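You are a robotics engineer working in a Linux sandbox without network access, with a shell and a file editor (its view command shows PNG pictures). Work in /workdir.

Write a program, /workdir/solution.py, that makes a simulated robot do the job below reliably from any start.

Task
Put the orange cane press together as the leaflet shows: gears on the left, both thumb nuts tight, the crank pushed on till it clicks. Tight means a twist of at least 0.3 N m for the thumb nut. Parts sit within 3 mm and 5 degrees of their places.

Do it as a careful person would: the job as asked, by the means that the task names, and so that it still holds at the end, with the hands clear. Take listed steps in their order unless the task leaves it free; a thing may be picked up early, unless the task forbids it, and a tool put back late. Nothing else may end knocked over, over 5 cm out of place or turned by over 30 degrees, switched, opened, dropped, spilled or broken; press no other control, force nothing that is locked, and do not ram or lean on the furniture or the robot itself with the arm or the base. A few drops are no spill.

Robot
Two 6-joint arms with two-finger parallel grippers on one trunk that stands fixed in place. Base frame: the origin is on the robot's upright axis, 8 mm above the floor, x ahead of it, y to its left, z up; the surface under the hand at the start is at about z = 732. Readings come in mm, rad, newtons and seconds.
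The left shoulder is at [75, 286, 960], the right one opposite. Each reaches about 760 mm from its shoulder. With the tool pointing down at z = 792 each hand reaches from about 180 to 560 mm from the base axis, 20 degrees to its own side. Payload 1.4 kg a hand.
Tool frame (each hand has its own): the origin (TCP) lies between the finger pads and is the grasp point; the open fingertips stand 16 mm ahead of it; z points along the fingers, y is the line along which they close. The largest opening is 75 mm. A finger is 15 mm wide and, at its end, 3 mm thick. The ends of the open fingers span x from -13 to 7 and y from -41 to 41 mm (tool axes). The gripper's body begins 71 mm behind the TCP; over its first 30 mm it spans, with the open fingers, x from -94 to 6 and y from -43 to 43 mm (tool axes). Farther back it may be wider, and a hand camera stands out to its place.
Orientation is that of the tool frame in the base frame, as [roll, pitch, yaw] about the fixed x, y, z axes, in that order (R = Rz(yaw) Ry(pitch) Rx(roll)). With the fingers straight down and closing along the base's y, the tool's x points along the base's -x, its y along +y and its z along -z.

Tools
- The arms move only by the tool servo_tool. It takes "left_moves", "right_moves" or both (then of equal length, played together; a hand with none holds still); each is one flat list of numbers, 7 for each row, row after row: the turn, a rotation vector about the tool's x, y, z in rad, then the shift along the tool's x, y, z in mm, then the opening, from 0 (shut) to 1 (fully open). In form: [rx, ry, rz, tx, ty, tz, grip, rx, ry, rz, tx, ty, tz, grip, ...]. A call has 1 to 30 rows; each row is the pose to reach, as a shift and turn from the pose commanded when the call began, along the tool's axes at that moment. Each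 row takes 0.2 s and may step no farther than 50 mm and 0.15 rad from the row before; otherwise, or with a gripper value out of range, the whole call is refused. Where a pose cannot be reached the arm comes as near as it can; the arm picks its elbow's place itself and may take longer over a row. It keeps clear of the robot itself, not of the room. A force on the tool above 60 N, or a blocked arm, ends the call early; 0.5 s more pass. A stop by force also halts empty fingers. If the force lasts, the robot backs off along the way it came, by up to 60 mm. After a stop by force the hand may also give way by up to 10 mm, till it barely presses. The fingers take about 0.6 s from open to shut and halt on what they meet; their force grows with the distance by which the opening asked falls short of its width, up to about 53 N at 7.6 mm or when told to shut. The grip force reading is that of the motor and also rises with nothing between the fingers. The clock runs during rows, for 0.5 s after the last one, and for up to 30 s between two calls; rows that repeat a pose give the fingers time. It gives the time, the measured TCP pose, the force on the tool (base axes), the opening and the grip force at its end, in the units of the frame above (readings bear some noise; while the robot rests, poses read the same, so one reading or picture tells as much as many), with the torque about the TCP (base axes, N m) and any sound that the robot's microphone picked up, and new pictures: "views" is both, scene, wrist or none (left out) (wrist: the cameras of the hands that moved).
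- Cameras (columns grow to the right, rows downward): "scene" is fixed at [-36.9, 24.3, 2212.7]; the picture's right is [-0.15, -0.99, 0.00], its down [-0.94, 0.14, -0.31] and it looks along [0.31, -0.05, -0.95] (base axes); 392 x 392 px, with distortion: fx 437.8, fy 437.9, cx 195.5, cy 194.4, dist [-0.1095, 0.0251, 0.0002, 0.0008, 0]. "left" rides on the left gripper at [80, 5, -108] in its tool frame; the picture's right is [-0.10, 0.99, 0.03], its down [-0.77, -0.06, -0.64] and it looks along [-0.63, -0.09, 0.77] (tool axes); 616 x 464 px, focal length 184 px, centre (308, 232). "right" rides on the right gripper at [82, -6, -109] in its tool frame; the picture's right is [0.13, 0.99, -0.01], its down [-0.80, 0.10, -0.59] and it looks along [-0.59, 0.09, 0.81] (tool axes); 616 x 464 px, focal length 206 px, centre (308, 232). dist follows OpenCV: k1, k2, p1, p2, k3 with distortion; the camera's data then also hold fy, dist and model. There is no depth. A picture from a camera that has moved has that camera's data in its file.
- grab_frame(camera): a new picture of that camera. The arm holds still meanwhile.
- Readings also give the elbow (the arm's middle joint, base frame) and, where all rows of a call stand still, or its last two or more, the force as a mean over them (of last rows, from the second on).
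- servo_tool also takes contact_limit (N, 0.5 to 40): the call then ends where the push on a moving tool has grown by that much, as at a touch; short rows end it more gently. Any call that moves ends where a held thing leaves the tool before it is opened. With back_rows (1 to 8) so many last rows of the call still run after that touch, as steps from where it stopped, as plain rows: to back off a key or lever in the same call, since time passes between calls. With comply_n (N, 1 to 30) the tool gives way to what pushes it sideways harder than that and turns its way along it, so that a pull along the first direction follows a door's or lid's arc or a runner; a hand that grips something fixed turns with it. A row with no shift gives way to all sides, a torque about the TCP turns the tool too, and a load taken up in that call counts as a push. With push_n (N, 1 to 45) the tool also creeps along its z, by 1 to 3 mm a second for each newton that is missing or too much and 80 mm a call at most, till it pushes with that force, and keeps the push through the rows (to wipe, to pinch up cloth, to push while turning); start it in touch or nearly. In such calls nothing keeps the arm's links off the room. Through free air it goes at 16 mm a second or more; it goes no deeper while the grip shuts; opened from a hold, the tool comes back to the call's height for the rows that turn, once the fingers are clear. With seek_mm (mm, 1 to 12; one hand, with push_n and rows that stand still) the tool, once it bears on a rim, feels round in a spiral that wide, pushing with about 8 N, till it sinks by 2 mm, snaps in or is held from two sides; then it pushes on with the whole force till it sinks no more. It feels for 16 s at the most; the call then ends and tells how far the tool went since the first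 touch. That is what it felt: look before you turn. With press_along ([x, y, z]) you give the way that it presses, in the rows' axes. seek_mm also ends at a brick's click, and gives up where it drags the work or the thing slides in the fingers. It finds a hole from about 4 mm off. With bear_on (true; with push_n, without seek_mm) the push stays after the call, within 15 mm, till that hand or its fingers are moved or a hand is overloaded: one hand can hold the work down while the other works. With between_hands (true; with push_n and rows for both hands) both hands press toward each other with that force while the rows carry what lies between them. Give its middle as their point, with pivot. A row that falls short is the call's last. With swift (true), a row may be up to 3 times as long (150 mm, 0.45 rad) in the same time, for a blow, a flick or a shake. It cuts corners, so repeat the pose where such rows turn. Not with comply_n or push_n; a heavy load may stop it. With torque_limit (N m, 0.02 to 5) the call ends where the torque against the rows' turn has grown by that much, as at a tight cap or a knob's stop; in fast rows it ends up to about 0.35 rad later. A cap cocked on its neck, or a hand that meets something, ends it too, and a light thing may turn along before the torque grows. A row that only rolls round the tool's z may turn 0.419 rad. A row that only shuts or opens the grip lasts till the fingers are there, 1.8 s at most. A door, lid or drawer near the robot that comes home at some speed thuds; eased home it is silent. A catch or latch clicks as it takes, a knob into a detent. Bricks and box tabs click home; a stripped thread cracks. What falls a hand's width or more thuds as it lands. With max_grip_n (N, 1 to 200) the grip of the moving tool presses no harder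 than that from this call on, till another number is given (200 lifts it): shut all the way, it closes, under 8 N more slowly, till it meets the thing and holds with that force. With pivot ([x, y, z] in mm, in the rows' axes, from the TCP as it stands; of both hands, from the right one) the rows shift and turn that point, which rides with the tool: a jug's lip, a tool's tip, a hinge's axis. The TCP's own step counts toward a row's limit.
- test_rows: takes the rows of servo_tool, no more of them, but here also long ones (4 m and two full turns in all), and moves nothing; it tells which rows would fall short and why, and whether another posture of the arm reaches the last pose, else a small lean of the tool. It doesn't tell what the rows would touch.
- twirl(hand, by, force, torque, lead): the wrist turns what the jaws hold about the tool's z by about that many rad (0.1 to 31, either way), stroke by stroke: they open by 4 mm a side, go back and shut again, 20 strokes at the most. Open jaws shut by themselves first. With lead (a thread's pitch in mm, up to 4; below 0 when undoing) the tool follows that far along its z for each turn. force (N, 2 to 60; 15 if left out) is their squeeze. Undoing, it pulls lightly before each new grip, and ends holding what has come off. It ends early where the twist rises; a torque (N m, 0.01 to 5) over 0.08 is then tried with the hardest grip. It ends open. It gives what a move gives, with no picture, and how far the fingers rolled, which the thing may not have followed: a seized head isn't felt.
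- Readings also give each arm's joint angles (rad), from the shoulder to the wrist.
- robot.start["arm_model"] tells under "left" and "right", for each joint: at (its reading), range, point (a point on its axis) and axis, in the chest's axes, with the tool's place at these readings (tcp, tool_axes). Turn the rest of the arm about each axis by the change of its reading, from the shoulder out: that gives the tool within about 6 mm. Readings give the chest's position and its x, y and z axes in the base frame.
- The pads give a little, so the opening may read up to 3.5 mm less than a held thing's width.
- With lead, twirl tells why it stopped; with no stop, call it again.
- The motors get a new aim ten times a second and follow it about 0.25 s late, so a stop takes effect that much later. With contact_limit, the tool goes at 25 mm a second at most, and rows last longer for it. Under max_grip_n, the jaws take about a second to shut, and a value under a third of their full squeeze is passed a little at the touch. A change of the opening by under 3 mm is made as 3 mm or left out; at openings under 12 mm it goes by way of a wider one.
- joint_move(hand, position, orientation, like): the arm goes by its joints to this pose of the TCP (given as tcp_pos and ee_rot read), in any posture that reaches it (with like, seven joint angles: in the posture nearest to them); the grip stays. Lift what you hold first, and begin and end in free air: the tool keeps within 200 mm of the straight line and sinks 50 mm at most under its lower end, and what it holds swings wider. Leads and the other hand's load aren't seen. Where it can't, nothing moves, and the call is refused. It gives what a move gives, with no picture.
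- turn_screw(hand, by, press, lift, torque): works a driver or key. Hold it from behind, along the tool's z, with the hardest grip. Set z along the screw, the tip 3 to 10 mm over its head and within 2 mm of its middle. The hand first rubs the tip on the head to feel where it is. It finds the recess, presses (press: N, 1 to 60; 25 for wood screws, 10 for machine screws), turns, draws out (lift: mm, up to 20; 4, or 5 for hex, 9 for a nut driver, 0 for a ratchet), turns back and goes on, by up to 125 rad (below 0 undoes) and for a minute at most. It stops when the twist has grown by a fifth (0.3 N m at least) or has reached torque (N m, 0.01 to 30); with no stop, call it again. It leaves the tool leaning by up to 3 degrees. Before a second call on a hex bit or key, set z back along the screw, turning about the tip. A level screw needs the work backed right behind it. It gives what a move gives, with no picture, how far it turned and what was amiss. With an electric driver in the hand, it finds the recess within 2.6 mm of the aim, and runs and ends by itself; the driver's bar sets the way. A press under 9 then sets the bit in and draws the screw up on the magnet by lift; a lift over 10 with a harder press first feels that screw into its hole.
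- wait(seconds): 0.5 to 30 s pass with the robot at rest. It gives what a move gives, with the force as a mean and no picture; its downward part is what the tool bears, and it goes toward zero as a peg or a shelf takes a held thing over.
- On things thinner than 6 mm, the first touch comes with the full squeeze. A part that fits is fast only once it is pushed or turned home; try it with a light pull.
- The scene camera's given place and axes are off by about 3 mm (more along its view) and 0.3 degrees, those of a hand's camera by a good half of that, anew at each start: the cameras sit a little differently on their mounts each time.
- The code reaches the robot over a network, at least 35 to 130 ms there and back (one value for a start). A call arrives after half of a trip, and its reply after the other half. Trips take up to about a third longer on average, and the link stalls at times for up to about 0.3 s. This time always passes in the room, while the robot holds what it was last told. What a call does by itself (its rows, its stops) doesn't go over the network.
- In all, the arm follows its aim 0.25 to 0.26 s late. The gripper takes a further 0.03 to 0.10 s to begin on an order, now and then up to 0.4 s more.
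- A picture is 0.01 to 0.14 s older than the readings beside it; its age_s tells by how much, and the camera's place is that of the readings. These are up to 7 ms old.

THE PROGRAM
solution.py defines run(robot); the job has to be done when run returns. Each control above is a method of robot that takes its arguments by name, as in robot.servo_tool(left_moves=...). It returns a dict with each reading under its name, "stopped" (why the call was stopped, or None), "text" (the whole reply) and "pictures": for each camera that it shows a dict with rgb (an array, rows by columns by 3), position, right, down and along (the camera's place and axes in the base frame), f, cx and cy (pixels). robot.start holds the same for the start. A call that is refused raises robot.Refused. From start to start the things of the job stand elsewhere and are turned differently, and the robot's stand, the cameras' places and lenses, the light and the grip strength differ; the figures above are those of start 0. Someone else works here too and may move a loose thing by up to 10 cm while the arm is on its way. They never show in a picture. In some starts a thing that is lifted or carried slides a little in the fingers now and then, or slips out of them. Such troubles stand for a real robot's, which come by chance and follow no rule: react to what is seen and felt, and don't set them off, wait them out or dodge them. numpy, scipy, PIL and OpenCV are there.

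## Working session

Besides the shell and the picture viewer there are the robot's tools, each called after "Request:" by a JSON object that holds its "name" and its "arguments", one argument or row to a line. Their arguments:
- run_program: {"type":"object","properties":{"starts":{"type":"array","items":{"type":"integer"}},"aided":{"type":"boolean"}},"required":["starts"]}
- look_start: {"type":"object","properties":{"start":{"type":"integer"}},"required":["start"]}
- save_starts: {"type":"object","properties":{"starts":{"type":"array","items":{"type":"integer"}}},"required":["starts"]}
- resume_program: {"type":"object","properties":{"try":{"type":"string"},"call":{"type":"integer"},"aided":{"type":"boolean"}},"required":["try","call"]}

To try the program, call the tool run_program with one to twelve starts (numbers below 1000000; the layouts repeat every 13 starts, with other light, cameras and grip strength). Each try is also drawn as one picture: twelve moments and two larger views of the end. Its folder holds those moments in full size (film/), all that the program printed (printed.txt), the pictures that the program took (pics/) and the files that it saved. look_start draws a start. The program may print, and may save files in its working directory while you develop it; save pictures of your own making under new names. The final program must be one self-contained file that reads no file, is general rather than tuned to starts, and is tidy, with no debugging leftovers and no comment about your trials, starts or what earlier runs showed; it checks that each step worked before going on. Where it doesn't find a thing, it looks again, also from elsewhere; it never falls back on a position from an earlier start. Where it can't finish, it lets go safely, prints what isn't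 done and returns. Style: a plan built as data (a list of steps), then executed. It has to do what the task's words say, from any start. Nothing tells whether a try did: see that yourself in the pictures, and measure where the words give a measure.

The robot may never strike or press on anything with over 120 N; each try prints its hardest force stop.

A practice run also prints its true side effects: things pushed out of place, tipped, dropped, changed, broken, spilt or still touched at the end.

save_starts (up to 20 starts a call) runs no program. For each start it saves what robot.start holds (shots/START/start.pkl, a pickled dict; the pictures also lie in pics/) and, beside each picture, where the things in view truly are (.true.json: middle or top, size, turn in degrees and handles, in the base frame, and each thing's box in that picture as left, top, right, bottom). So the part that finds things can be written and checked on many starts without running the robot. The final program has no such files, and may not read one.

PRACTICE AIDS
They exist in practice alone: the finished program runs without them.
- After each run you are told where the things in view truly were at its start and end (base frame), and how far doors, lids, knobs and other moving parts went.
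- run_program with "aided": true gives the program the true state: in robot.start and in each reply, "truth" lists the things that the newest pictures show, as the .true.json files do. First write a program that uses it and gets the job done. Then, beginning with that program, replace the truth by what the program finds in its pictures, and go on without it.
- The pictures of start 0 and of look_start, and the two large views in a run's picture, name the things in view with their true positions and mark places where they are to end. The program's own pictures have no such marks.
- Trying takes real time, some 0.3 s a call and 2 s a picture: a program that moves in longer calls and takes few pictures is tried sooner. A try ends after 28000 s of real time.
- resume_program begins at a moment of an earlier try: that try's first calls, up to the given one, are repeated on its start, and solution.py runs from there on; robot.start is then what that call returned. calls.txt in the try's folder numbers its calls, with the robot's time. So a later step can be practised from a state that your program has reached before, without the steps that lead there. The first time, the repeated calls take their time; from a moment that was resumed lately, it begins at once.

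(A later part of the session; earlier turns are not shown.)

```bash
cd /workdir && wc -l src/*.py && cat src/p1*.py src/p2*.py
```

```text
   173 src/p1_geometry.py
   209 src/p2_shapes.py
   221 src/p3_vision.py
    92 src/p4_things.py
   205 src/p5_filter.py
   244 src/p6_world.py
   181 src/p7_hand.py
   312 src/p8_planner.py
   445 src/p9_work.py
  2082 total
"""Puts the cane press together with two soft arms.

Every thing is a small solid model. One Kalman filter fits these models to the edges in the
pictures and so learns where the things are and how far the arms' readings are off. A planner
picks hand and grip for each part, and the steps of PLAN (at the end) are carried out and checked.
Lengths are in mm and angles in rad. Poses are 4 x 4 matrices, single or stacked.
"""
import contextlib
import functools
import itertools
import math
import re
from dataclasses import dataclass

import cv2
import numpy as np
from scipy.sparse.csgraph import dijkstra
from scipy.spatial import ConvexHull
from scipy.spatial.transform import Rotation

cv2.setNumThreads(1)

# ------------------------------------------------------------------------------------- geometry

DEG = math.pi / 180
X, Y, Z = np.eye(3)


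def norm(v):
    return np.linalg.norm(v, axis=-1)


def unit(v):
    return v / np.maximum(norm(v), 1e-9)[..., None]


def shift(x=0.0, y=0.0, z=0.0):
    """The pose that shifts by x, y and z."""
    p = np.stack(np.broadcast_arrays(x, y, z), -1)
    T = np.zeros(p.shape[:-1] + (4, 4)) + np.eye(4)
    T[..., :3, 3] = p
    return T


def turn(axis, angle):
    """The pose that turns about the axis "x", "y" or "z"."""
    i, j = {"x": (1, 2), "y": (2, 0), "z": (0, 1)}[axis]
    T = np.zeros(np.shape(angle) + (4, 4)) + np.eye(4)
    T[..., i, i] = T[..., j, j] = np.cos(angle)
    T[..., j, i] = np.sin(angle)
    T[..., i, j] = -T[..., j, i]
    return T


def twist(v):
    """The pose with the shift v[:3] and the rotation vector v[3:]."""
    v = np.asarray(v, float)
    T = shift(v[..., 0], v[..., 1], v[..., 2])
    T[..., :3, :3] = Rotation.from_rotvec(v[..., 3:]).as_matrix()
    return T


def scaling(s):
    return np.diag([s, s, s, 1.0])


def untwist(T):
    return np.concatenate([T[..., :3, 3], Rotation.from_matrix(T[..., :3, :3]).as_rotvec()], -1)


def inv(T):
    return np.linalg.inv(T)


def apply(T, points):
    return np.asarray(points) @ np.swapaxes(T[..., :3, :3], -1, -2) + T[..., None, :3, 3]


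def origin(T):
    return T[..., :3, 3]


def heading(T):
    return math.atan2(T[1, 0], T[0, 0])


def difference(A, B):
    """Shift and rotation vector, in base axes, that lead from pose B to pose A."""
    spin = Rotation.from_matrix(A[..., :3, :3] @ np.swapaxes(B[..., :3, :3], -1, -2)).as_rotvec()
    return np.concatenate([origin(A) - origin(B), spin], -1)


def displaced(T, v):
    """Pose T, shifted by v[:3] and turned about its own origin by v[3:], in base axes."""
    return shift(*origin(T)) @ twist(v) @ shift(*-origin(T)) @ T


def between(A, B, mm, rad=0.08):
    """Poses on the straight way from A (left out) to B, with steps no longer than given."""
    d = difference(B, A)
    n = max(1, math.ceil(norm(d[:3]) / mm), math.ceil(norm(d[3:]) / rad))
    return np.array([displaced(A, d * k / n) for k in range(1, n + 1)])


def grid(*axes):
    """All combinations of the values, one array for each axis."""
    return [a.ravel() for a in np.meshgrid(*axes, indexing="ij")]


# ----------------------------------------------------------------------------------- kinematics

SIDES = {"left": -1, "right": 1}
JOINT_LOW = np.array([-2.58, -1.535, 0.035, -1.535, 0.035, -2.059])
JOINT_HIGH = np.array([3.01, 2.059, 3.054, 1.535, 3.106, 2.059])
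UPPER_ARM, FOREARM, ELBOW_OFFSET, WRIST, HAND, HAND_OFFSET = 264, 245, 60, 74, 166.3, 44
STRETCHED = math.atan2(ELBOW_OFFSET, FOREARM)
FLANGE_TO_TOOL = shift(HAND, 0, -HAND_OFFSET) @ turn("y", math.pi / 2)
POINTING_DOWN = turn("y", math.pi)


def arm_base(side):
    return np.array([60.0, -300.0 * SIDES[side], 960.0])


def links(side, q):
    """Frames of shoulder, elbow, both wrist joints and tool at the joint angles q."""
    s = SIDES[side]
    q = np.moveaxis(q, -1, 0)
    shoulder = shift(*arm_base(side)) @ turn("z", s * q[0]) @ shift(20) @ turn("y", q[1])
    elbow = shoulder @ shift(z=UPPER_ARM) @ turn("y", q[2] - math.pi / 2)
    pitch = elbow @ shift(FOREARM, 0, ELBOW_OFFSET) @ turn("y", q[3])
    yaw = pitch @ shift(WRIST) @ turn("z", s * (math.pi / 2 - q[4]))
    return shoulder, elbow, pitch, yaw, yaw @ turn("x", s * q[5]) @ FLANGE_TO_TOOL


def forward(side, q):
    return links(side, q)[-1]


def inverse(side, T):
    """Joint angles for the tool pose T; out of reach, the elbow's angle lies below its range."""
    s = SIDES[side]
    w = origin(T) - HAND_OFFSET * T[..., :3, 0] - HAND * T[..., :3, 2] - arm_base(side)
    swing = np.arctan2(w[..., 1], w[..., 0])
    R = turn("z", -swing) @ T
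    yaw = np.arcsin(np.clip(R[..., 1, 2], -1, 1))
    pitch = np.arctan2(-R[..., 2, 2], R[..., 0, 2])
    out = np.hypot(w[..., 0], w[..., 1]) - 20 - WRIST * np.cos(pitch)
    up = w[..., 2] + WRIST * np.sin(pitch)
    fore = math.hypot(FOREARM, ELBOW_OFFSET)
    c = (out**2 + up**2 - UPPER_ARM**2 - fore**2) / (2 * UPPER_ARM * fore)
    bend = np.arccos(np.clip(c, -1, 1))
    q1 = np.arctan2(out, up) - np.arctan2(fore * np.sin(bend), UPPER_ARM + fore * np.cos(bend))
    q2 = np.where(c < 1, bend + STRETCHED, 1 - c)
    M = turn("z", -yaw) @ turn("y", -pitch) @ R @ turn("y", -math.pi / 2)
    roll = np.arctan2(M[..., 2, 1], M[..., 1, 1])
    return np.stack([s * swing, q1, q2, pitch - q1 - q2 + math.pi / 2, math.pi / 2 - s * yaw, s * roll], -1)


def leeway(q):
    """How far the joints are from their stops, or the arm from being stretched out."""
    return np.minimum(np.minimum(q - JOINT_LOW, JOINT_HIGH - q).min(-1), (q[..., 2] - STRETCHED) / 4)


def jacobian(side, q, point=np.eye(4)):
    """Motion of a frame that rides with the tool (mm and rad, base axes) for each joint's turn."""
    T = forward(side, q + 1e-5 * np.eye(7, 6)) @ point
    return difference(T[:6], T[6]).T / 1e-5


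def tool_pose(point, azimuth, tilt, roll=0.0):
    """The tool at a point, leaning from straight down by tilt towards the azimuth."""
    return shift(*point) @ turn("z", azimuth) @ turn("y", -tilt) @ POINTING_DOWN @ turn("z", roll)
# --------------------------------------------------------------------------------- solid models

def box(x, y, z):
    """Corners of a box; a single number stands for the range from minus to plus that much."""
    return np.stack(grid(*[(-r, r) if np.isscalar(r) else r for r in (x, y, z)]), -1).astype(float)


def prism(outline, axis, span):
    return np.array([np.insert(np.array(p, float), "xyz".index(axis), s) for s in span for p in outline])


def lathe(profile, axis, centre=(0, 0), sides=24):
    """Corners of a turned solid; the profile lists (place along the axis, radius)."""
    angles = (np.arange(sides) + 0.5) * 2 * math.pi / sides
    circle = np.c_[np.cos(angles), np.sin(angles)]
    return np.vstack([prism(circle * r + centre, axis, [s]) for s, r in profile])


class Shape:
    """A union of convex solids, each given as (colour, corners), with samples of its edges and faces."""

    def __init__(self, solids, step=2.5, holes=()):
        self.colours = [colour for colour, _ in solids]
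        self.hulls = [ConvexHull(corners) for _, corners in solids]
        self.step, self.holes = step, holes
        planes = [h.equations[np.unique(h.equations.round(4), axis=0, return_index=True)[1]] for h in self.hulls]
        self.planes = np.vstack(planes).astype(np.float32)
        self.first_plane = np.cumsum([0] + [len(p) for p in planes[:-1]])
        self.corners = np.vstack([h.points for h in self.hulls])
        self.low, self.high = self.corners.min(0), self.corners.max(0)
        self.centre = (self.low + self.high) / 2
        self.radius = norm(self.corners - self.centre).max()

    def distance(self, points):
        """A lower bound of each point's distance from the shape; below zero inside."""
        heights = self.planes[:, :3] @ points.astype(np.float32).T + self.planes[:, 3:]
        return np.min([part.max(0) for part in np.split(heights, self.first_plane[1:])], 0)

    def hides(self, eye, points, grown=-0.1):
        """Which points lie behind the shape, or in it, as seen from the eye."""
        height = (self.planes[:, :3] @ eye + self.planes[:, 3] - grown).astype(np.float32)
        climb = (points - eye).astype(np.float32) @ self.planes[:, :3].T
        climb[np.abs(climb) < 1e-6] = 1e-6
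        crossing = -height / climb
        enters = np.maximum.reduceat(np.where(climb < 0, crossing, 0), self.first_plane, axis=1)
        leaves = np.minimum.reduceat(np.where(climb > 0, crossing, 1), self.first_plane, axis=1)
        return (enters < leaves).any(1)

    def edges(self):
        """Pieces of the union's edges: middle, extent, both faces' normals, and (sharp, slack, weight)."""
        rows = []
        for colour, hull in zip(self.colours, self.hulls):
            normals = hull.equations[:, :3]
            for (i, k), j in np.ndenumerate(hull.neighbors):
                if j > i and normals[i] @ normals[j] < 0.9999:
                    a, b = hull.points[np.delete(hull.simplices[i], k)]
                    n = max(1, round(norm(b - a) / self.step))
                    marks = (normals[i] @ normals[j] < 0.8, EDGE_SLACK.get(colour, 0.0), 0)
                    rows += [(a + (b - a) * (t + 0.5) / n, (b - a) / n, normals[i], normals[j], marks) for t in range(n)]
        rows = np.array(rows)
        p, n1, n2 = rows[:, 0], rows[:, 2], rows[:, 3]
        cos = (n1 * n2).sum(1, keepdims=True)
        along1, along2 = unit(n1 * cos - n2), unit(n2 * cos - n1)
        covered1, covered2, goes_on1, goes_on2, buried = (self.distance(p + probe) < 0 for probe in (
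            0.15 * n1 + 0.3 * along1, 0.15 * n2 + 0.3 * along2,
            -0.02 * n1 - 0.3 * along1, -0.02 * n2 - 0.3 * along2, 0.2 * unit(n1 + n2)))
        rows = rows[np.where(covered1 ^ covered2, buried | ~np.where(covered1, goes_on2, goes_on1),
                             ~(covered1 | buried | goes_on1 | goes_on2))]
        for centre, radius, facing in self.holes:
            rim = lathe([(centre[2], radius)], "z", centre[:2], 16)
            extent = (np.roll(rim, -1, 0) - np.roll(rim, 1, 0)) / 2
            rows = np.vstack([rows, np.stack(np.broadcast_arrays(rim, extent, facing * Z, facing * Z, X), 1)])
        return rows

    def faces(self):
        """Points spread evenly over the surface, their normals and their colours."""
        triangles = np.vstack([h.points[h.simplices] for h in self.hulls])
        normals = np.vstack([h.equations[:, :3] for h in self.hulls])
        colours = np.repeat(self.colours, [len(h.simplices) for h in self.hulls])
        area = np.cumsum(norm(np.cross(triangles[:, 1] - triangles[:, 0], triangles[:, 2] - triangles[:, 0])))
        which = np.searchsorted(area, np.linspace(0, area[-1], 500, endpoint=False))
        points = np.einsum("nk,nkc->nc", np.random.default_rng(0).dirichlet([1, 1, 1], 500), triangles[which])
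        outside = self.distance(points + 0.2 * normals[which]) > 0
        return points[outside], normals[which[outside]], colours[which[outside]]

    def skin(self):
        """Points that stand for the shape in tests of clearance."""
        points = np.vstack([self.corners, self.edges[:, 0], self.faces[0]])
        return points[np.unique(np.round(points / max(4, self.step)), axis=0, return_index=True)[1]]

    def edges_seen(self, eye, most):
        rows = self.edges.copy()
        front1, front2 = (((eye - rows[:, 0]) * rows[:, k]).sum(1) > 0 for k in (2, 3))
        rows[:, 4, 2] = np.where(front1 ^ front2, 1.0, 0.35)
        rows = rows[(front1 ^ front2) | (front1 & (rows[:, 4, 0] > 0))]
        stride = len(rows) // most + 1
        rows = rows[::stride] * np.array([1, stride, 1, 1, 1])[:, None]
        return rows[~self.hides(eye, rows[:, 0])]

    def faces_seen(self, eye, most):
        """Points on the faces in sight, how squarely they are seen and their colours."""
        points, normals, colours = self.faces
        squarely = (unit(eye - points) * normals).sum(1)
        i = np.flatnonzero((squarely > 0.15) & ~np.isin(colours, PLAIN))
        i = i[::len(i) // most + 1]
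        i = i[~self.hides(eye, points[i])]
        return points[i], squarely[i], colours[i]


# Sizes of the press at scale 1. Its x points away from the robot and its y to the gears' side.
PLAIN = ("steel", "fluted")
EDGE_SLACK = {"green": 1.2, "blue": 1.2, "fluted": 0.4}
BASE_TOP, SLOT_FOOT, POST_TOP, STUD_TOP = 12, 46.5, 150, 175.3
CHEEK_Y, STUD_X = 58, 29
BRASS_HEIGHT, WHITE_HEIGHT, BLACK_HEIGHT = 22, 46.2, 33.8
GREEN_AXIS = SLOT_FOOT + BRASS_HEIGHT
BLUE_AXIS = GREEN_AXIS + WHITE_HEIGHT
GREEN_END, BLUE_END = 72, 99
PLATE_THICKNESS, NUT_HEIGHT, NUT_WIDTH, HUB_LENGTH = 8, 17, 29, 20
THREAD_LENGTH, THREAD_PITCH = 8.4, 1.25
REST_AXIS, REST_SPACING = 32.5, 36.5


def frame_shape():
    solids = [("warm", box(72, 100, (1, BASE_TOP)))]
    for side in (-1, 1):
        cheek = (side * (CHEEK_Y - 7.5), side * (CHEEK_Y + 7.5))
        foot = [(-55, BASE_TOP), (55, BASE_TOP), (41.7, SLOT_FOOT), (-41.7, SLOT_FOOT)]
        post = np.array([(14.7, SLOT_FOOT), (41.7, SLOT_FOOT), (41.7, POST_TOP), (16.3, POST_TOP), (14.7, POST_TOP - 3)])
        solids += [("warm", prism(outline, "y", cheek)) for outline in (foot, post, post * (-1, 1))]
        solids += [("steel", lathe([(POST_TOP, 4), (STUD_TOP, 4)], "z", (-side * STUD_X, side * CHEEK_Y), 12)),
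                   ("warm", box((side * 58.4, side * 62), 29, (BASE_TOP, 17)))]
    return Shape(solids, 3)


def bearing_shape(colour, height, cradle_up, cradle_down):
    solids = []
    cradle = [(0, 6.5), (3.4, 5.4), (5.9, 3.0), (8.4, 0), (14, 0)]
    for side in (-1, 1):
        solids += [box((side * 14, side * 20), (y * 8.6, y * 12.5), (0, height)) for y in (-1, 1)]
        for piece in zip(cradle, cradle[1:]):
            outline = [(side * x, z) for x, depth in piece for z in (cradle_down * depth, height - cradle_up * depth)]
            solids.append(prism(outline, "y", (-12.5, 12.5)))
    return Shape([(colour, solid) for solid in solids], 1.5)


def roller_solids(colour, end, at=(0, 0)):
    return [("fluted", lathe([(-44, 19), (-41, 22), (41, 22), (44, 19)], "y", at, 20)),
            ("steel", lathe([(-end, 5), (1 - end, 6), (75, 6)], "y", at, 16)),
            (colour, lathe([(74.5, 23.5), (86.5, 23.5)], "y", at, 20))]


def rest_solids():
    rails = [box((x + side * 16.5, x + side * 22.5), 38, (8, 18)) for x in (-REST_SPACING, REST_SPACING) for side in (-1, 1)]
    return [("warm", solid) for solid in [box(68.5, 45.5, (0, 8))] + rails]


def pan_shape():
    def rim(inset):
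        arc = (48, 40) + (7 - inset) * np.array([(1, 0), (0.71, 0.71), (0, 1)])
        return np.vstack([arc, arc[::-1] * (-1, 1), -arc, arc[::-1] * (1, -1)])

    outer, inner = rim(0), rim(2)
    walls = [prism([outer[k - 1], outer[k], inner[k], inner[k - 1]], "z", (0, 24)) for k in range(12)]
    return Shape([("steel", solid) for solid in walls + [prism(inner, "z", (0, 2))]], 3)


def plate_shape():
    holes = [((side * STUD_X, -side * CHEEK_Y, PLATE_THICKNESS), 5.5, 1) for side in (-1, 1)]
    return Shape([("steel", box(43, 75, (0, PLATE_THICKNESS))), ("dark", box(7, 21.5, (PLATE_THICKNESS, 30)))], 3, holes)


def nut_shape():
    knob, collar = lathe([(5, 15), (NUT_HEIGHT, 15)], "z", sides=12), lathe([(0, 9), (5, 9)], "z", sides=12)
    return Shape([("red", knob), ("yellow", collar)], 2, [((0, 0, NUT_HEIGHT), 4.2, 1), ((0, 0, 0), 4.2, -1)])


def crank_shape():
    """The origin is the mouth of the hub; the arm hangs down."""
    arm = [(side * x, z) for side in (-1, 1) for x, z in ((7, 12), (12, 7), (12, -83), (7, -88))]
    return Shape([("steel", lathe([(0, 12), (-HUB_LENGTH, 12)], "y")),
                  ("steel", prism(arm, "y", (-HUB_LENGTH, -28))),
                  ("yellow", lathe([(-28, 7), (-36, 12), (-88, 12), (-92, 9)], "y", (0, -76), 16))], 2)


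@functools.lru_cache(maxsize=None)
def gripper_shape(opening):
    """Fingers and gripper body in the tool frame, at an opening in whole mm."""
    solids = [box((-84, -4), 43, (-84, -71)), box((-94, -70), 16, (-104, -71)),
              lathe([(-84, 29), (-190, 29)], "z", (-44, 0), 12)]
    tip, neck, root = [(-3, 2, 16), (4, 2, 16)], [(6, 8, -12), (-26, 8, -12)], [(-50, 17, -36), (-50, 24, -58)]
    for side in (-1, 1):
        for piece in (tip + neck, neck + root + [(6, 24, -58)], root + [(-92, 24, -55), (-92, 24, -58)],
                      [(x, 24, z) for x in (-92, -4) for z in (-58, -71)]):
            solids.append(np.array([(x, side * (opening / 2 + y), z) for x, thick, z in piece for y in (0, thick)]))
    return Shape([("dark", solid) for solid in solids], 7)


def dark_shape(step, *solids):
    return Shape([("dark", solid) for solid in solids], step)


LINK_SHAPES = (dark_shape(30, box(38, 42, (-35, 300))),
               dark_shape(25, box((-35, 60), 45, (-35, 90)), box((0, 275), 32, (28, 92))),
               dark_shape(15, box((-30, 105), 36, (-32, 40)), box((40, 108), 32, (40, 100))))
SHELF = dark_shape(50, box((-140, 178), 450, (804, 878)), lathe([(862, 45), (2000, 45)], "z", (-60, 0), 8))
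```

```bash
cd /workdir && cat src/p3*.py src/p4*.py
```

```text
# --------------------------------------------------------------------------------------- vision

def ramp(values, no, yes):
    """-1 at `no` and before it, +1 at `yes` and beyond it."""
    return np.clip((values - no) / (yes - no), 0, 1) * 2 - 1


def sample(image, uv):
    """The image's values at the places uv (rows of pixel pairs); zero outside of it."""
    return cv2.remap(image, np.clip(uv, -9, 9999).astype(np.float32), None, cv2.INTER_LINEAR)


class View:
    """One picture with its lens. `pose` is a function, as the camera's place is learnt over time."""

    def __init__(self, picture, pose, unknowns, blockers):
        self.rgb, self.pose, self.unknowns, self.blockers = picture["rgb"], pose, unknowns, blockers
        self.focal = np.array([picture["f"], picture.get("fy", picture["f"])])
        self.centre = np.array([picture["cx"], picture["cy"]]) - 0.5
        self.distortion = picture.get("dist")
        self.size = self.rgb.shape[:2]
        fine = cv2.resize(np.sqrt(self.rgb.astype(np.float32) + 8) * 16, None, fx=2, fy=2, interpolation=cv2.INTER_CUBIC)
        self.fine = fine = cv2.GaussianBlur(fine, (0, 0), 1.0)
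        gx, gy = cv2.Sobel(fine, -1, 1, 0, scale=0.25), cv2.Sobel(fine, -1, 0, 1, scale=0.25)
        self.tensor = np.dstack([(gx * gx - gy * gy).mean(2), 2 * (gx * gy).mean(2)])
        self.grain = math.sqrt(np.median(norm(self.tensor[::7, ::7])))
        self.faint = 2.0 + 2.5 * self.grain
        self.edge_maps, self.colour_maps = {}, {}

    def project(self, points):
        p = points[..., :2] / np.maximum(points[..., 2:], 1)
        if self.distortion is not None:
            k1, k2, p1, p2, k3 = self.distortion
            x, y = p[..., 0], p[..., 1]
            r = np.minimum(x * x + y * y, 1.5)
            gain = 1 + r * (k1 + r * (k2 + r * k3))
            p = np.stack([x * gain + 2 * p1 * x * y + p2 * (r + 2 * x * x),
                          y * gain + 2 * p2 * x * y + p1 * (r + 2 * y * y)], -1)
        return p * self.focal + self.centre

    def contains(self, uv):
        return ((uv > 2) & (uv < np.array(self.size[::-1]) - 3)).all(-1)

    def cover(self, bodies):
        """The pixels that these (shape, pose) pairs fill."""
        mask = np.zeros(self.size, np.uint8)
        to_camera = inv(self.pose())
        for shape, T in bodies:
            for hull in shape.hulls:
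                points = apply(to_camera @ T, hull.points)
                ahead, behind = points[points[:, 2] >= 5], points[points[:, 2] < 5, None]
                cuts = ahead + (behind - ahead) * (5 - ahead[:, 2:]) / (behind - ahead)[..., 2:]
                if len(ahead):
                    uv = self.project(np.vstack([ahead, cuts.reshape(-1, 3)]))
                    cv2.fillConvexPoly(mask, cv2.convexHull(np.clip(uv, -2e4, 2e4).round().astype(np.int32)), 1)
        return mask

    def learn_colours(self, table):
        """Rates each pixel for each colour, against the grey of the pixels that should be table."""
        level = np.log(cv2.GaussianBlur(self.rgb.astype(np.float32), (0, 0), 0.6) + 10)
        small, table = level[2::4, 2::4], table[2::4, 2::4] > 0
        if table.sum() < 50:
            table = small.mean(2) > np.median(small)
        warmth = small[..., 0] - small[..., 2]
        table &= np.abs(warmth - np.percentile(warmth[table], 30, method="nearest")) < 0.12
        local = np.median(small[table], 0)
        for limit, reach in ((0.5, 14), (0.2, 7)):
            weight = (table & (np.abs((small - local).mean(2)) < limit)).astype(np.float32)
            total, share = (cv2.GaussianBlur(a, (0, 0), reach) for a in (weight[..., None] * small, weight))
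            local = (total + 0.01 * local) / (share[..., None] + 0.01)
        r, g, b = np.moveaxis(level - cv2.resize(local, self.size[::-1]), 2, 0)
        light = (r + g + b) / 3
        warm, red = ramp(r - b, 0.25, 0.6), ramp((r - g) / np.maximum(r - b, 0.1), 0.5, 0.7)
        tint = np.maximum(np.abs(r - b), np.abs(r - g))
        rough = np.sqrt(cv2.resize(norm(self.tensor), self.size[::-1], interpolation=cv2.INTER_AREA)) / self.faint
        maps = {"warm": warm, "red": np.minimum(warm, red), "yellow": np.minimum(warm, -red),
                "green": ramp(g - np.maximum(r, b), 0.05, 0.25), "blue": ramp(b - np.maximum(r, g), 0.1, 0.35),
                "dark": np.minimum(ramp(light, -0.25, -0.6), ramp(tint, 0.9, 0.5)),
                "white": np.min([ramp(light, -0.9, -0.45), ramp(tint, 0.7, 0.35),
                                 np.maximum(ramp(light, -0.1, 0.25), ramp(r - b, -0.04, 0.09))], 0),
                "print": ramp(cv2.GaussianBlur(rough, (0, 0), 3), 0.6, 1.6),
                "table": np.min([ramp(np.abs(light), 0.3, 0.08), ramp(tint, 0.25, 0.08), ramp(rough, 2.0, 0.8)], 0)}
        self.colour_maps = {name: np.round(127 * (rating + 1)).astype(np.uint8) for name, rating in maps.items()}

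    def colour(self, name, uv):
        return sample(self.colour_maps[name], uv) / 127 - 1

    def edge_map(self, blur):
        """Thinned edges as vectors of twice their normal's angle, spread over `blur` pixels."""
        if blur not in self.edge_maps:
            tensor = cv2.resize(self.tensor, self.size[::-1], interpolation=cv2.INTER_AREA)
            power = norm(tensor) + 1e-6
            thinned = tensor * ((power / cv2.dilate(power, np.ones((3, 3))))**2 / (power + self.faint**2))[..., None]
            self.edge_maps[blur] = cv2.GaussianBlur(thinned, (0, 0), blur) * math.hypot(1.1, 1.5 * blur)
        return self.edge_maps[blur]

    def edge_pixels(self, C, edges):
        """Places, unit normals and lengths in the picture of edge pieces with the pose C in the camera."""
        uv = self.project(apply(C, edges[:, 0]))
        along = self.project(apply(C, edges[:, 0] + 0.1 * edges[:, 1])) - uv
        return uv, unit(along[:, ::-1] * (-1, 1)), 10 * norm(along)

    def nearest_edges(self, uv, normals, reach):
        """Distance to the likeliest edge along each normal, and how clear that edge is (0 to 1)."""
        steps = np.arange(-reach - 1, reach + 1.01, 0.5)
        across = (uv[:, None] + steps[:, None] * normals[:, None]) * 2 + 0.5
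        profile = np.mean([sample(self.fine, across + normals[:, None, ::-1] * (k, -k)) for k in np.linspace(-4.8, 4.8, 5)], 0)
        parallel = np.maximum((unit(sample(self.tensor, across[:, 1:-1])) * doubled(normals)[:, None]).sum(2), 0)
        strength = norm(profile[:, 2:] - profile[:, :-2]) / math.sqrt(3)
        before, at, after, steps = strength[:, :-2], strength[:, 1:-1], strength[:, 2:], steps[2:-2]
        clear = ((at >= before) & (at > after)) * parallel[:, 1:-1]**2 * at**2 / (at**2 + (0.6 + self.grain)**2)
        best = np.arange(len(uv)), (clear * at**0.3 * np.exp(-(steps / reach)**2)).argmax(1)
        before, at, after, clear = before[best], at[best], after[best], clear[best]
        return steps[best[1]] + 0.25 * (clear > 0) * (before - after) / np.minimum(before - 2 * at + after, -1e-6), clear


def doubled(normals):
    return np.stack([normals[..., 0]**2 - normals[..., 1]**2, 2 * normals[..., 0] * normals[..., 1]], -1)


def in_sight(eye, points, bodies):
    """Which points no body hides from the eye. Bodies are (shape, pose, margin)."""
    free = np.ones(len(points), bool)
    rays, lengths = unit(points - eye), norm(points - eye)
    for shape, T, margin in bodies:
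        middle = apply(T, [shape.centre])[0] - eye
        passing = norm(middle - np.clip(rays @ middle, 0, lengths)[:, None] * rays)
        i = np.flatnonzero(free & (passing < 1.1 * shape.radius + 2 * margin))
        if len(i):
            local = apply(inv(T), np.vstack([eye, points[i]]))
            free[i] = ~shape.hides(local[0], local[1:], margin)
    return free


class Outline:
    """What a view should show of a shape near one pose. It rates poses near that one."""

    def __init__(self, view, shape, C, bodies=(), most=150, open_pixels=None):
        self.view, self.open_pixels = view, open_pixels
        eye = origin(inv(C))
        edges, (points, squarely, colours) = shape.edges_seen(eye, most), shape.faces_seen(eye, 80)
        _, normals, lengths = view.edge_pixels(C, edges)
        shown, tinted = (in_sight(np.zeros(3), apply(C, p), bodies) & (apply(C, p)[:, 2] > 20) for p in (edges[:, 0], points))
        lengths = np.minimum(lengths, 3 * np.median(lengths)) * edges[:, 4, 2] if len(edges) else lengths
        self.edges, self.normals = edges[shown], doubled(normals[shown])
        self.edge_weights = lengths[shown] / (lengths.sum() + 1e-9)
        self.points, self.colours = points[tinted], colours[tinted]
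        self.point_weights = squarely[tinted] / (squarely.sum() + 1e-9)
        self.pixels_per_mm = view.focal[0] / max(30, apply(C, [shape.centre])[0, 2])

    def usable(self, uv):
        return self.view.contains(uv) * (1 if self.open_pixels is None else sample(self.open_pixels, uv))

    def share(self, C):
        """The part of the outline that is in sight."""
        if len(self.edges) < 8:
            return 0.0
        return float(self.usable(self.view.project(apply(C[None], self.edges[:, 0])))[0] @ self.edge_weights)

    def rate(self, poses, blur):
        """Evidence for each pose in the camera: about 1 if all fits, below 0 if little does."""
        if len(self.edges) < 8:
            return np.zeros(len(poses))
        uv = self.view.project(apply(poses, self.edges[:, 0]))
        match = np.clip((sample(self.view.edge_map(blur), uv) * self.normals).sum(2), 0, 1)
        return ((1.6 * match - 0.2) * self.usable(uv)) @ self.edge_weights + 0.5 * self.rate_colours(poses, 0.3)

    def rate_colours(self, poses, par):
        rating = np.zeros(len(poses))
        for name in np.unique(self.colours):
            uv = self.view.project(apply(poses, self.points[self.colours == name]))
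            rating += ((self.view.colour(name, uv) - par) * self.usable(uv)) @ self.point_weights[self.colours == name]
        return rating

    def verdict(self, C):
        """The part of the outline that lies right on edges, less a share for wrong colours."""
        view = self.view
        uv, normals, _ = view.edge_pixels(C, self.edges)
        offsets, clear = view.nearest_edges(uv, normals, 1.5)
        slack = self.edges[:, 4, 1] * self.pixels_per_mm
        met = (clear * np.exp(-offsets**2 / (1.6 + 2 * slack**2)) * self.usable(uv[None])[0]) @ self.edge_weights
        return (met + 0.3 * min(self.rate_colours(C[None], 0)[0], 0)) / (self.share(C) + 0.03)


def blur_for(pixels):
    return 4 if pixels > 9 else 2 if pixels > 3 else 1


def search(rate, covariance, reach, count=300):
    """The twist with the best rating, found by drawing from a Gaussian that narrows round the best.

    `rate` takes twists and their scatter in mm; `reach` turns rad into mm.
    """
    random = np.random.default_rng(0)
    root = np.linalg.cholesky(covariance + 1e-12 * np.eye(6))
    scatter = norm(norm(root) * np.repeat([1, reach / 2], 3))
    draws = np.vstack([np.zeros(6), 1.3 * random.normal(size=(2 * count, 6))])
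    for width in (0.5, 0.3, 0.17, 0.1, 0.05):
        merit = rate(draws @ root.T, 2 * width * scatter) - 0.004 * norm(draws)**2
        best = draws[np.argsort(-merit)[:max(2, int(count * width / 8))]]
        draws = np.vstack([best, best[random.integers(len(best), size=count)] + width * random.normal(size=(count, 6))])
    return root @ best[0]


def fit_edges(view, edges, C, start, prior, reaches=(3, 3, 2, 2, 1.5, 1.5)):
    """Refines a twist and a change of scale on the edges; gives them with their covariance."""
    def posed(v):
        return C @ twist(v[:6]) @ scaling(1 + v[6])

    v, stiffness = start, inv(prior)
    for reach in reaches:
        uv, normals, lengths = view.edge_pixels(posed(v), edges)
        offsets, clear = view.nearest_edges(uv, normals, reach)
        moved = view.project(apply(np.array([posed(v + 1e-5 * e) for e in np.eye(7)]), edges[:, 0]))
        slope = ((moved - uv) * normals).sum(2) / 1e-5
        slack = edges[:, 4, 1] * view.focal[0] / apply(posed(v), edges[:, 0])[:, 2]
        weights = clear * view.contains(uv) * np.minimum(lengths, 6) / 8 / ((0.15 * reach + 0.2)**2 + slack**2)
        weights /= 1 + offsets**2 / ((0.3 * reach)**2 + slack**2)
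        covariance = inv(stiffness + slope * weights @ slope.T)
        v = v + covariance @ (slope @ (weights * offsets) - stiffness @ v)
    return v, covariance
# ----------------------------------------------------------------------------- kinds of things

PAD = 8
LEANS = np.arange(-55, 56, 5) * DEG
ALL_ROUND = np.r_[LEANS, np.arange(60, 301, 15) * DEG]


def grips(point, closing, width, leans=LEANS, cost=0.0, half=(0, 0, 0)):
    """(tool pose, width, cost) for each lean about the y of `closing`, with the camera on either side.

    The middle of the pads lies at the point, or by `half` out from it towards the hand.
    """
    poses = closing @ turn("y", leans) @ POINTING_DOWN
    poses = shift(*(point - poses[:, :3, 2] * half).T) @ poses @ shift(z=-PAD)
    return [(T @ turn("z", flip), width, cost) for T in poses for flip in (0, math.pi)]


ALONG_Y, ALONG_X = np.eye(4), turn("z", math.pi / 2)


@dataclass(eq=False)
class Kind:
    """`bulk` is the shape to keep clear of and `period` the range of turns on the table that look different.

    `rests` are the usual ways to lie there, `falls` the others.
    """
    name: str
    shape: Shape
    grips: list = ()
    bulk: Shape = None
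    period: float = math.pi
    rests: tuple = (np.eye(4),)
    falls: tuple = ()
    scaled: bool = True
    weight: float = 0.2
    balance: tuple = (0, 0, 10)

    def __post_init__(self):
        self.bulk = self.bulk or self.shape


def bearing_kind(name, colour, weight, height, cradle_up, cradle_down):
    middle = np.array([0, 0, height / 2])
    holds = (grips(middle, ALONG_Y, 25, ALL_ROUND, 0.3, (10, 0, max(height / 2 - 10.5, 2.5)))
             + grips(middle, ALONG_Y, 25, ALL_ROUND, 0.0, (5, 0, max(height / 2 - 16, 0.5)))
             + grips(middle, ALONG_X, 40, ALL_ROUND, 2.0, (0, 0, max(height / 2 - 14, 1.5))))
    falls = [shift(z=12.5) @ turn("x", side * math.pi / 2) @ shift(*-middle) for side in (1, -1)]
    falls += [shift(z=20) @ turn("y", side * math.pi / 2) @ shift(*-middle) for side in (1, -1)]
    falls += [shift(z=height) @ turn("y", math.pi)] * (cradle_up != cradle_down)
    return Kind(name, bearing_shape(colour, height, cradle_up, cradle_down), holds,
                dark_shape(6, box(20, 12.5, (0, height))), falls=tuple(falls), weight=weight)


def roller_kind(colour, end):
    holds = [grip for roll in LEANS[2::3] for y, cost in ((-14, 0.8), (6, 0.0), (24, 0.5))
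             for grip in grips((0, y, 0), turn("y", roll) @ ALONG_X, 44, LEANS[1::2], cost)]
    bulk = dark_shape(8, *(lathe([(a, r), (b, r)], "y", sides=8) for a, b, r in ((-44, 44, 23), (-end, 75, 6.5), (74, 87, 27))))
    return Kind(colour + " gear roller", Shape(roller_solids(colour, end), 3), holds, bulk, 2 * math.pi,
                (shift(z=REST_AXIS),), (shift(z=23.5),), weight=4.8, balance=(0, 6, 0))


def pan_kind():
    holds = [grip for side in (-1, 1) for along in (-15, 0, 15) for grip in
             grips((side * 54, along, 16.5), ALONG_X, 2, cost=abs(along) / 40) + grips((along, side * 46, 16.5), ALONG_Y, 2, cost=abs(along) / 40)]
    return Kind("juice pan", pan_shape(), holds, weight=1.6)


def plate_kind():
    holds = [grip for y in (-13, 0, 13) for grip in grips((0, y, 19.5), ALONG_X, 14, cost=abs(y) / 8)]
    return Kind("top plate", plate_shape(), holds + grips((0, 0, 20.5), ALONG_Y, 43, cost=1.0), weight=2.0)


def nut_kind():
    holds = [grip for yaw in np.arange(0, math.pi, 15 * DEG) for grip in grips((0, 0, 12.5), turn("z", yaw), NUT_WIDTH, LEANS[1::2])]
    return Kind("thumb nut", nut_shape(), holds, period=0.0)


def crank_kind():
    holds = [grip for z, cost in ((-23, 0.0), (-30, 0.8), (-45, 2.5)) for grip in grips((0, -24, z), ALONG_Y, 8, np.arange(0, 360, 7.5) * DEG, cost)]
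    rests = tuple(shift(z=12) @ turn("y", side * math.pi / 2) for side in (1, -1))
    return Kind("crank", crank_shape(), holds, None, 2 * math.pi, rests, weight=1.5, balance=(0, -28, -36))


FRAME = Kind("frame", frame_shape())
LEAFLET = Kind("leaflet", Shape([("print", prism([(-95, 0), (53, 265), (96, 0)], "y", (-210, 210)))], 8), scaled=False)
REST = Kind("roller rest", Shape(rest_solids(), 3), scaled=False)
GREEN, BLUE = roller_kind("green", GREEN_END), roller_kind("blue", BLUE_END)
PAN, PLATE, NUT, CRANK = pan_kind(), plate_kind(), nut_kind(), crank_kind()
BRASS = bearing_kind("brass bearing", "yellow", 1.0, BRASS_HEIGHT, 1, 0)
WHITE = bearing_kind("white bearing", "white", 0.5, WHITE_HEIGHT, 1, 1)
BLACK = bearing_kind("black bearing", "dark", 0.4, BLACK_HEIGHT, 0, 1)
ON_THE_TABLE = (NUT, NUT, PLATE, GREEN, BLUE, PAN, BLACK, BLACK, CRANK, BRASS, BRASS, WHITE, WHITE)
```

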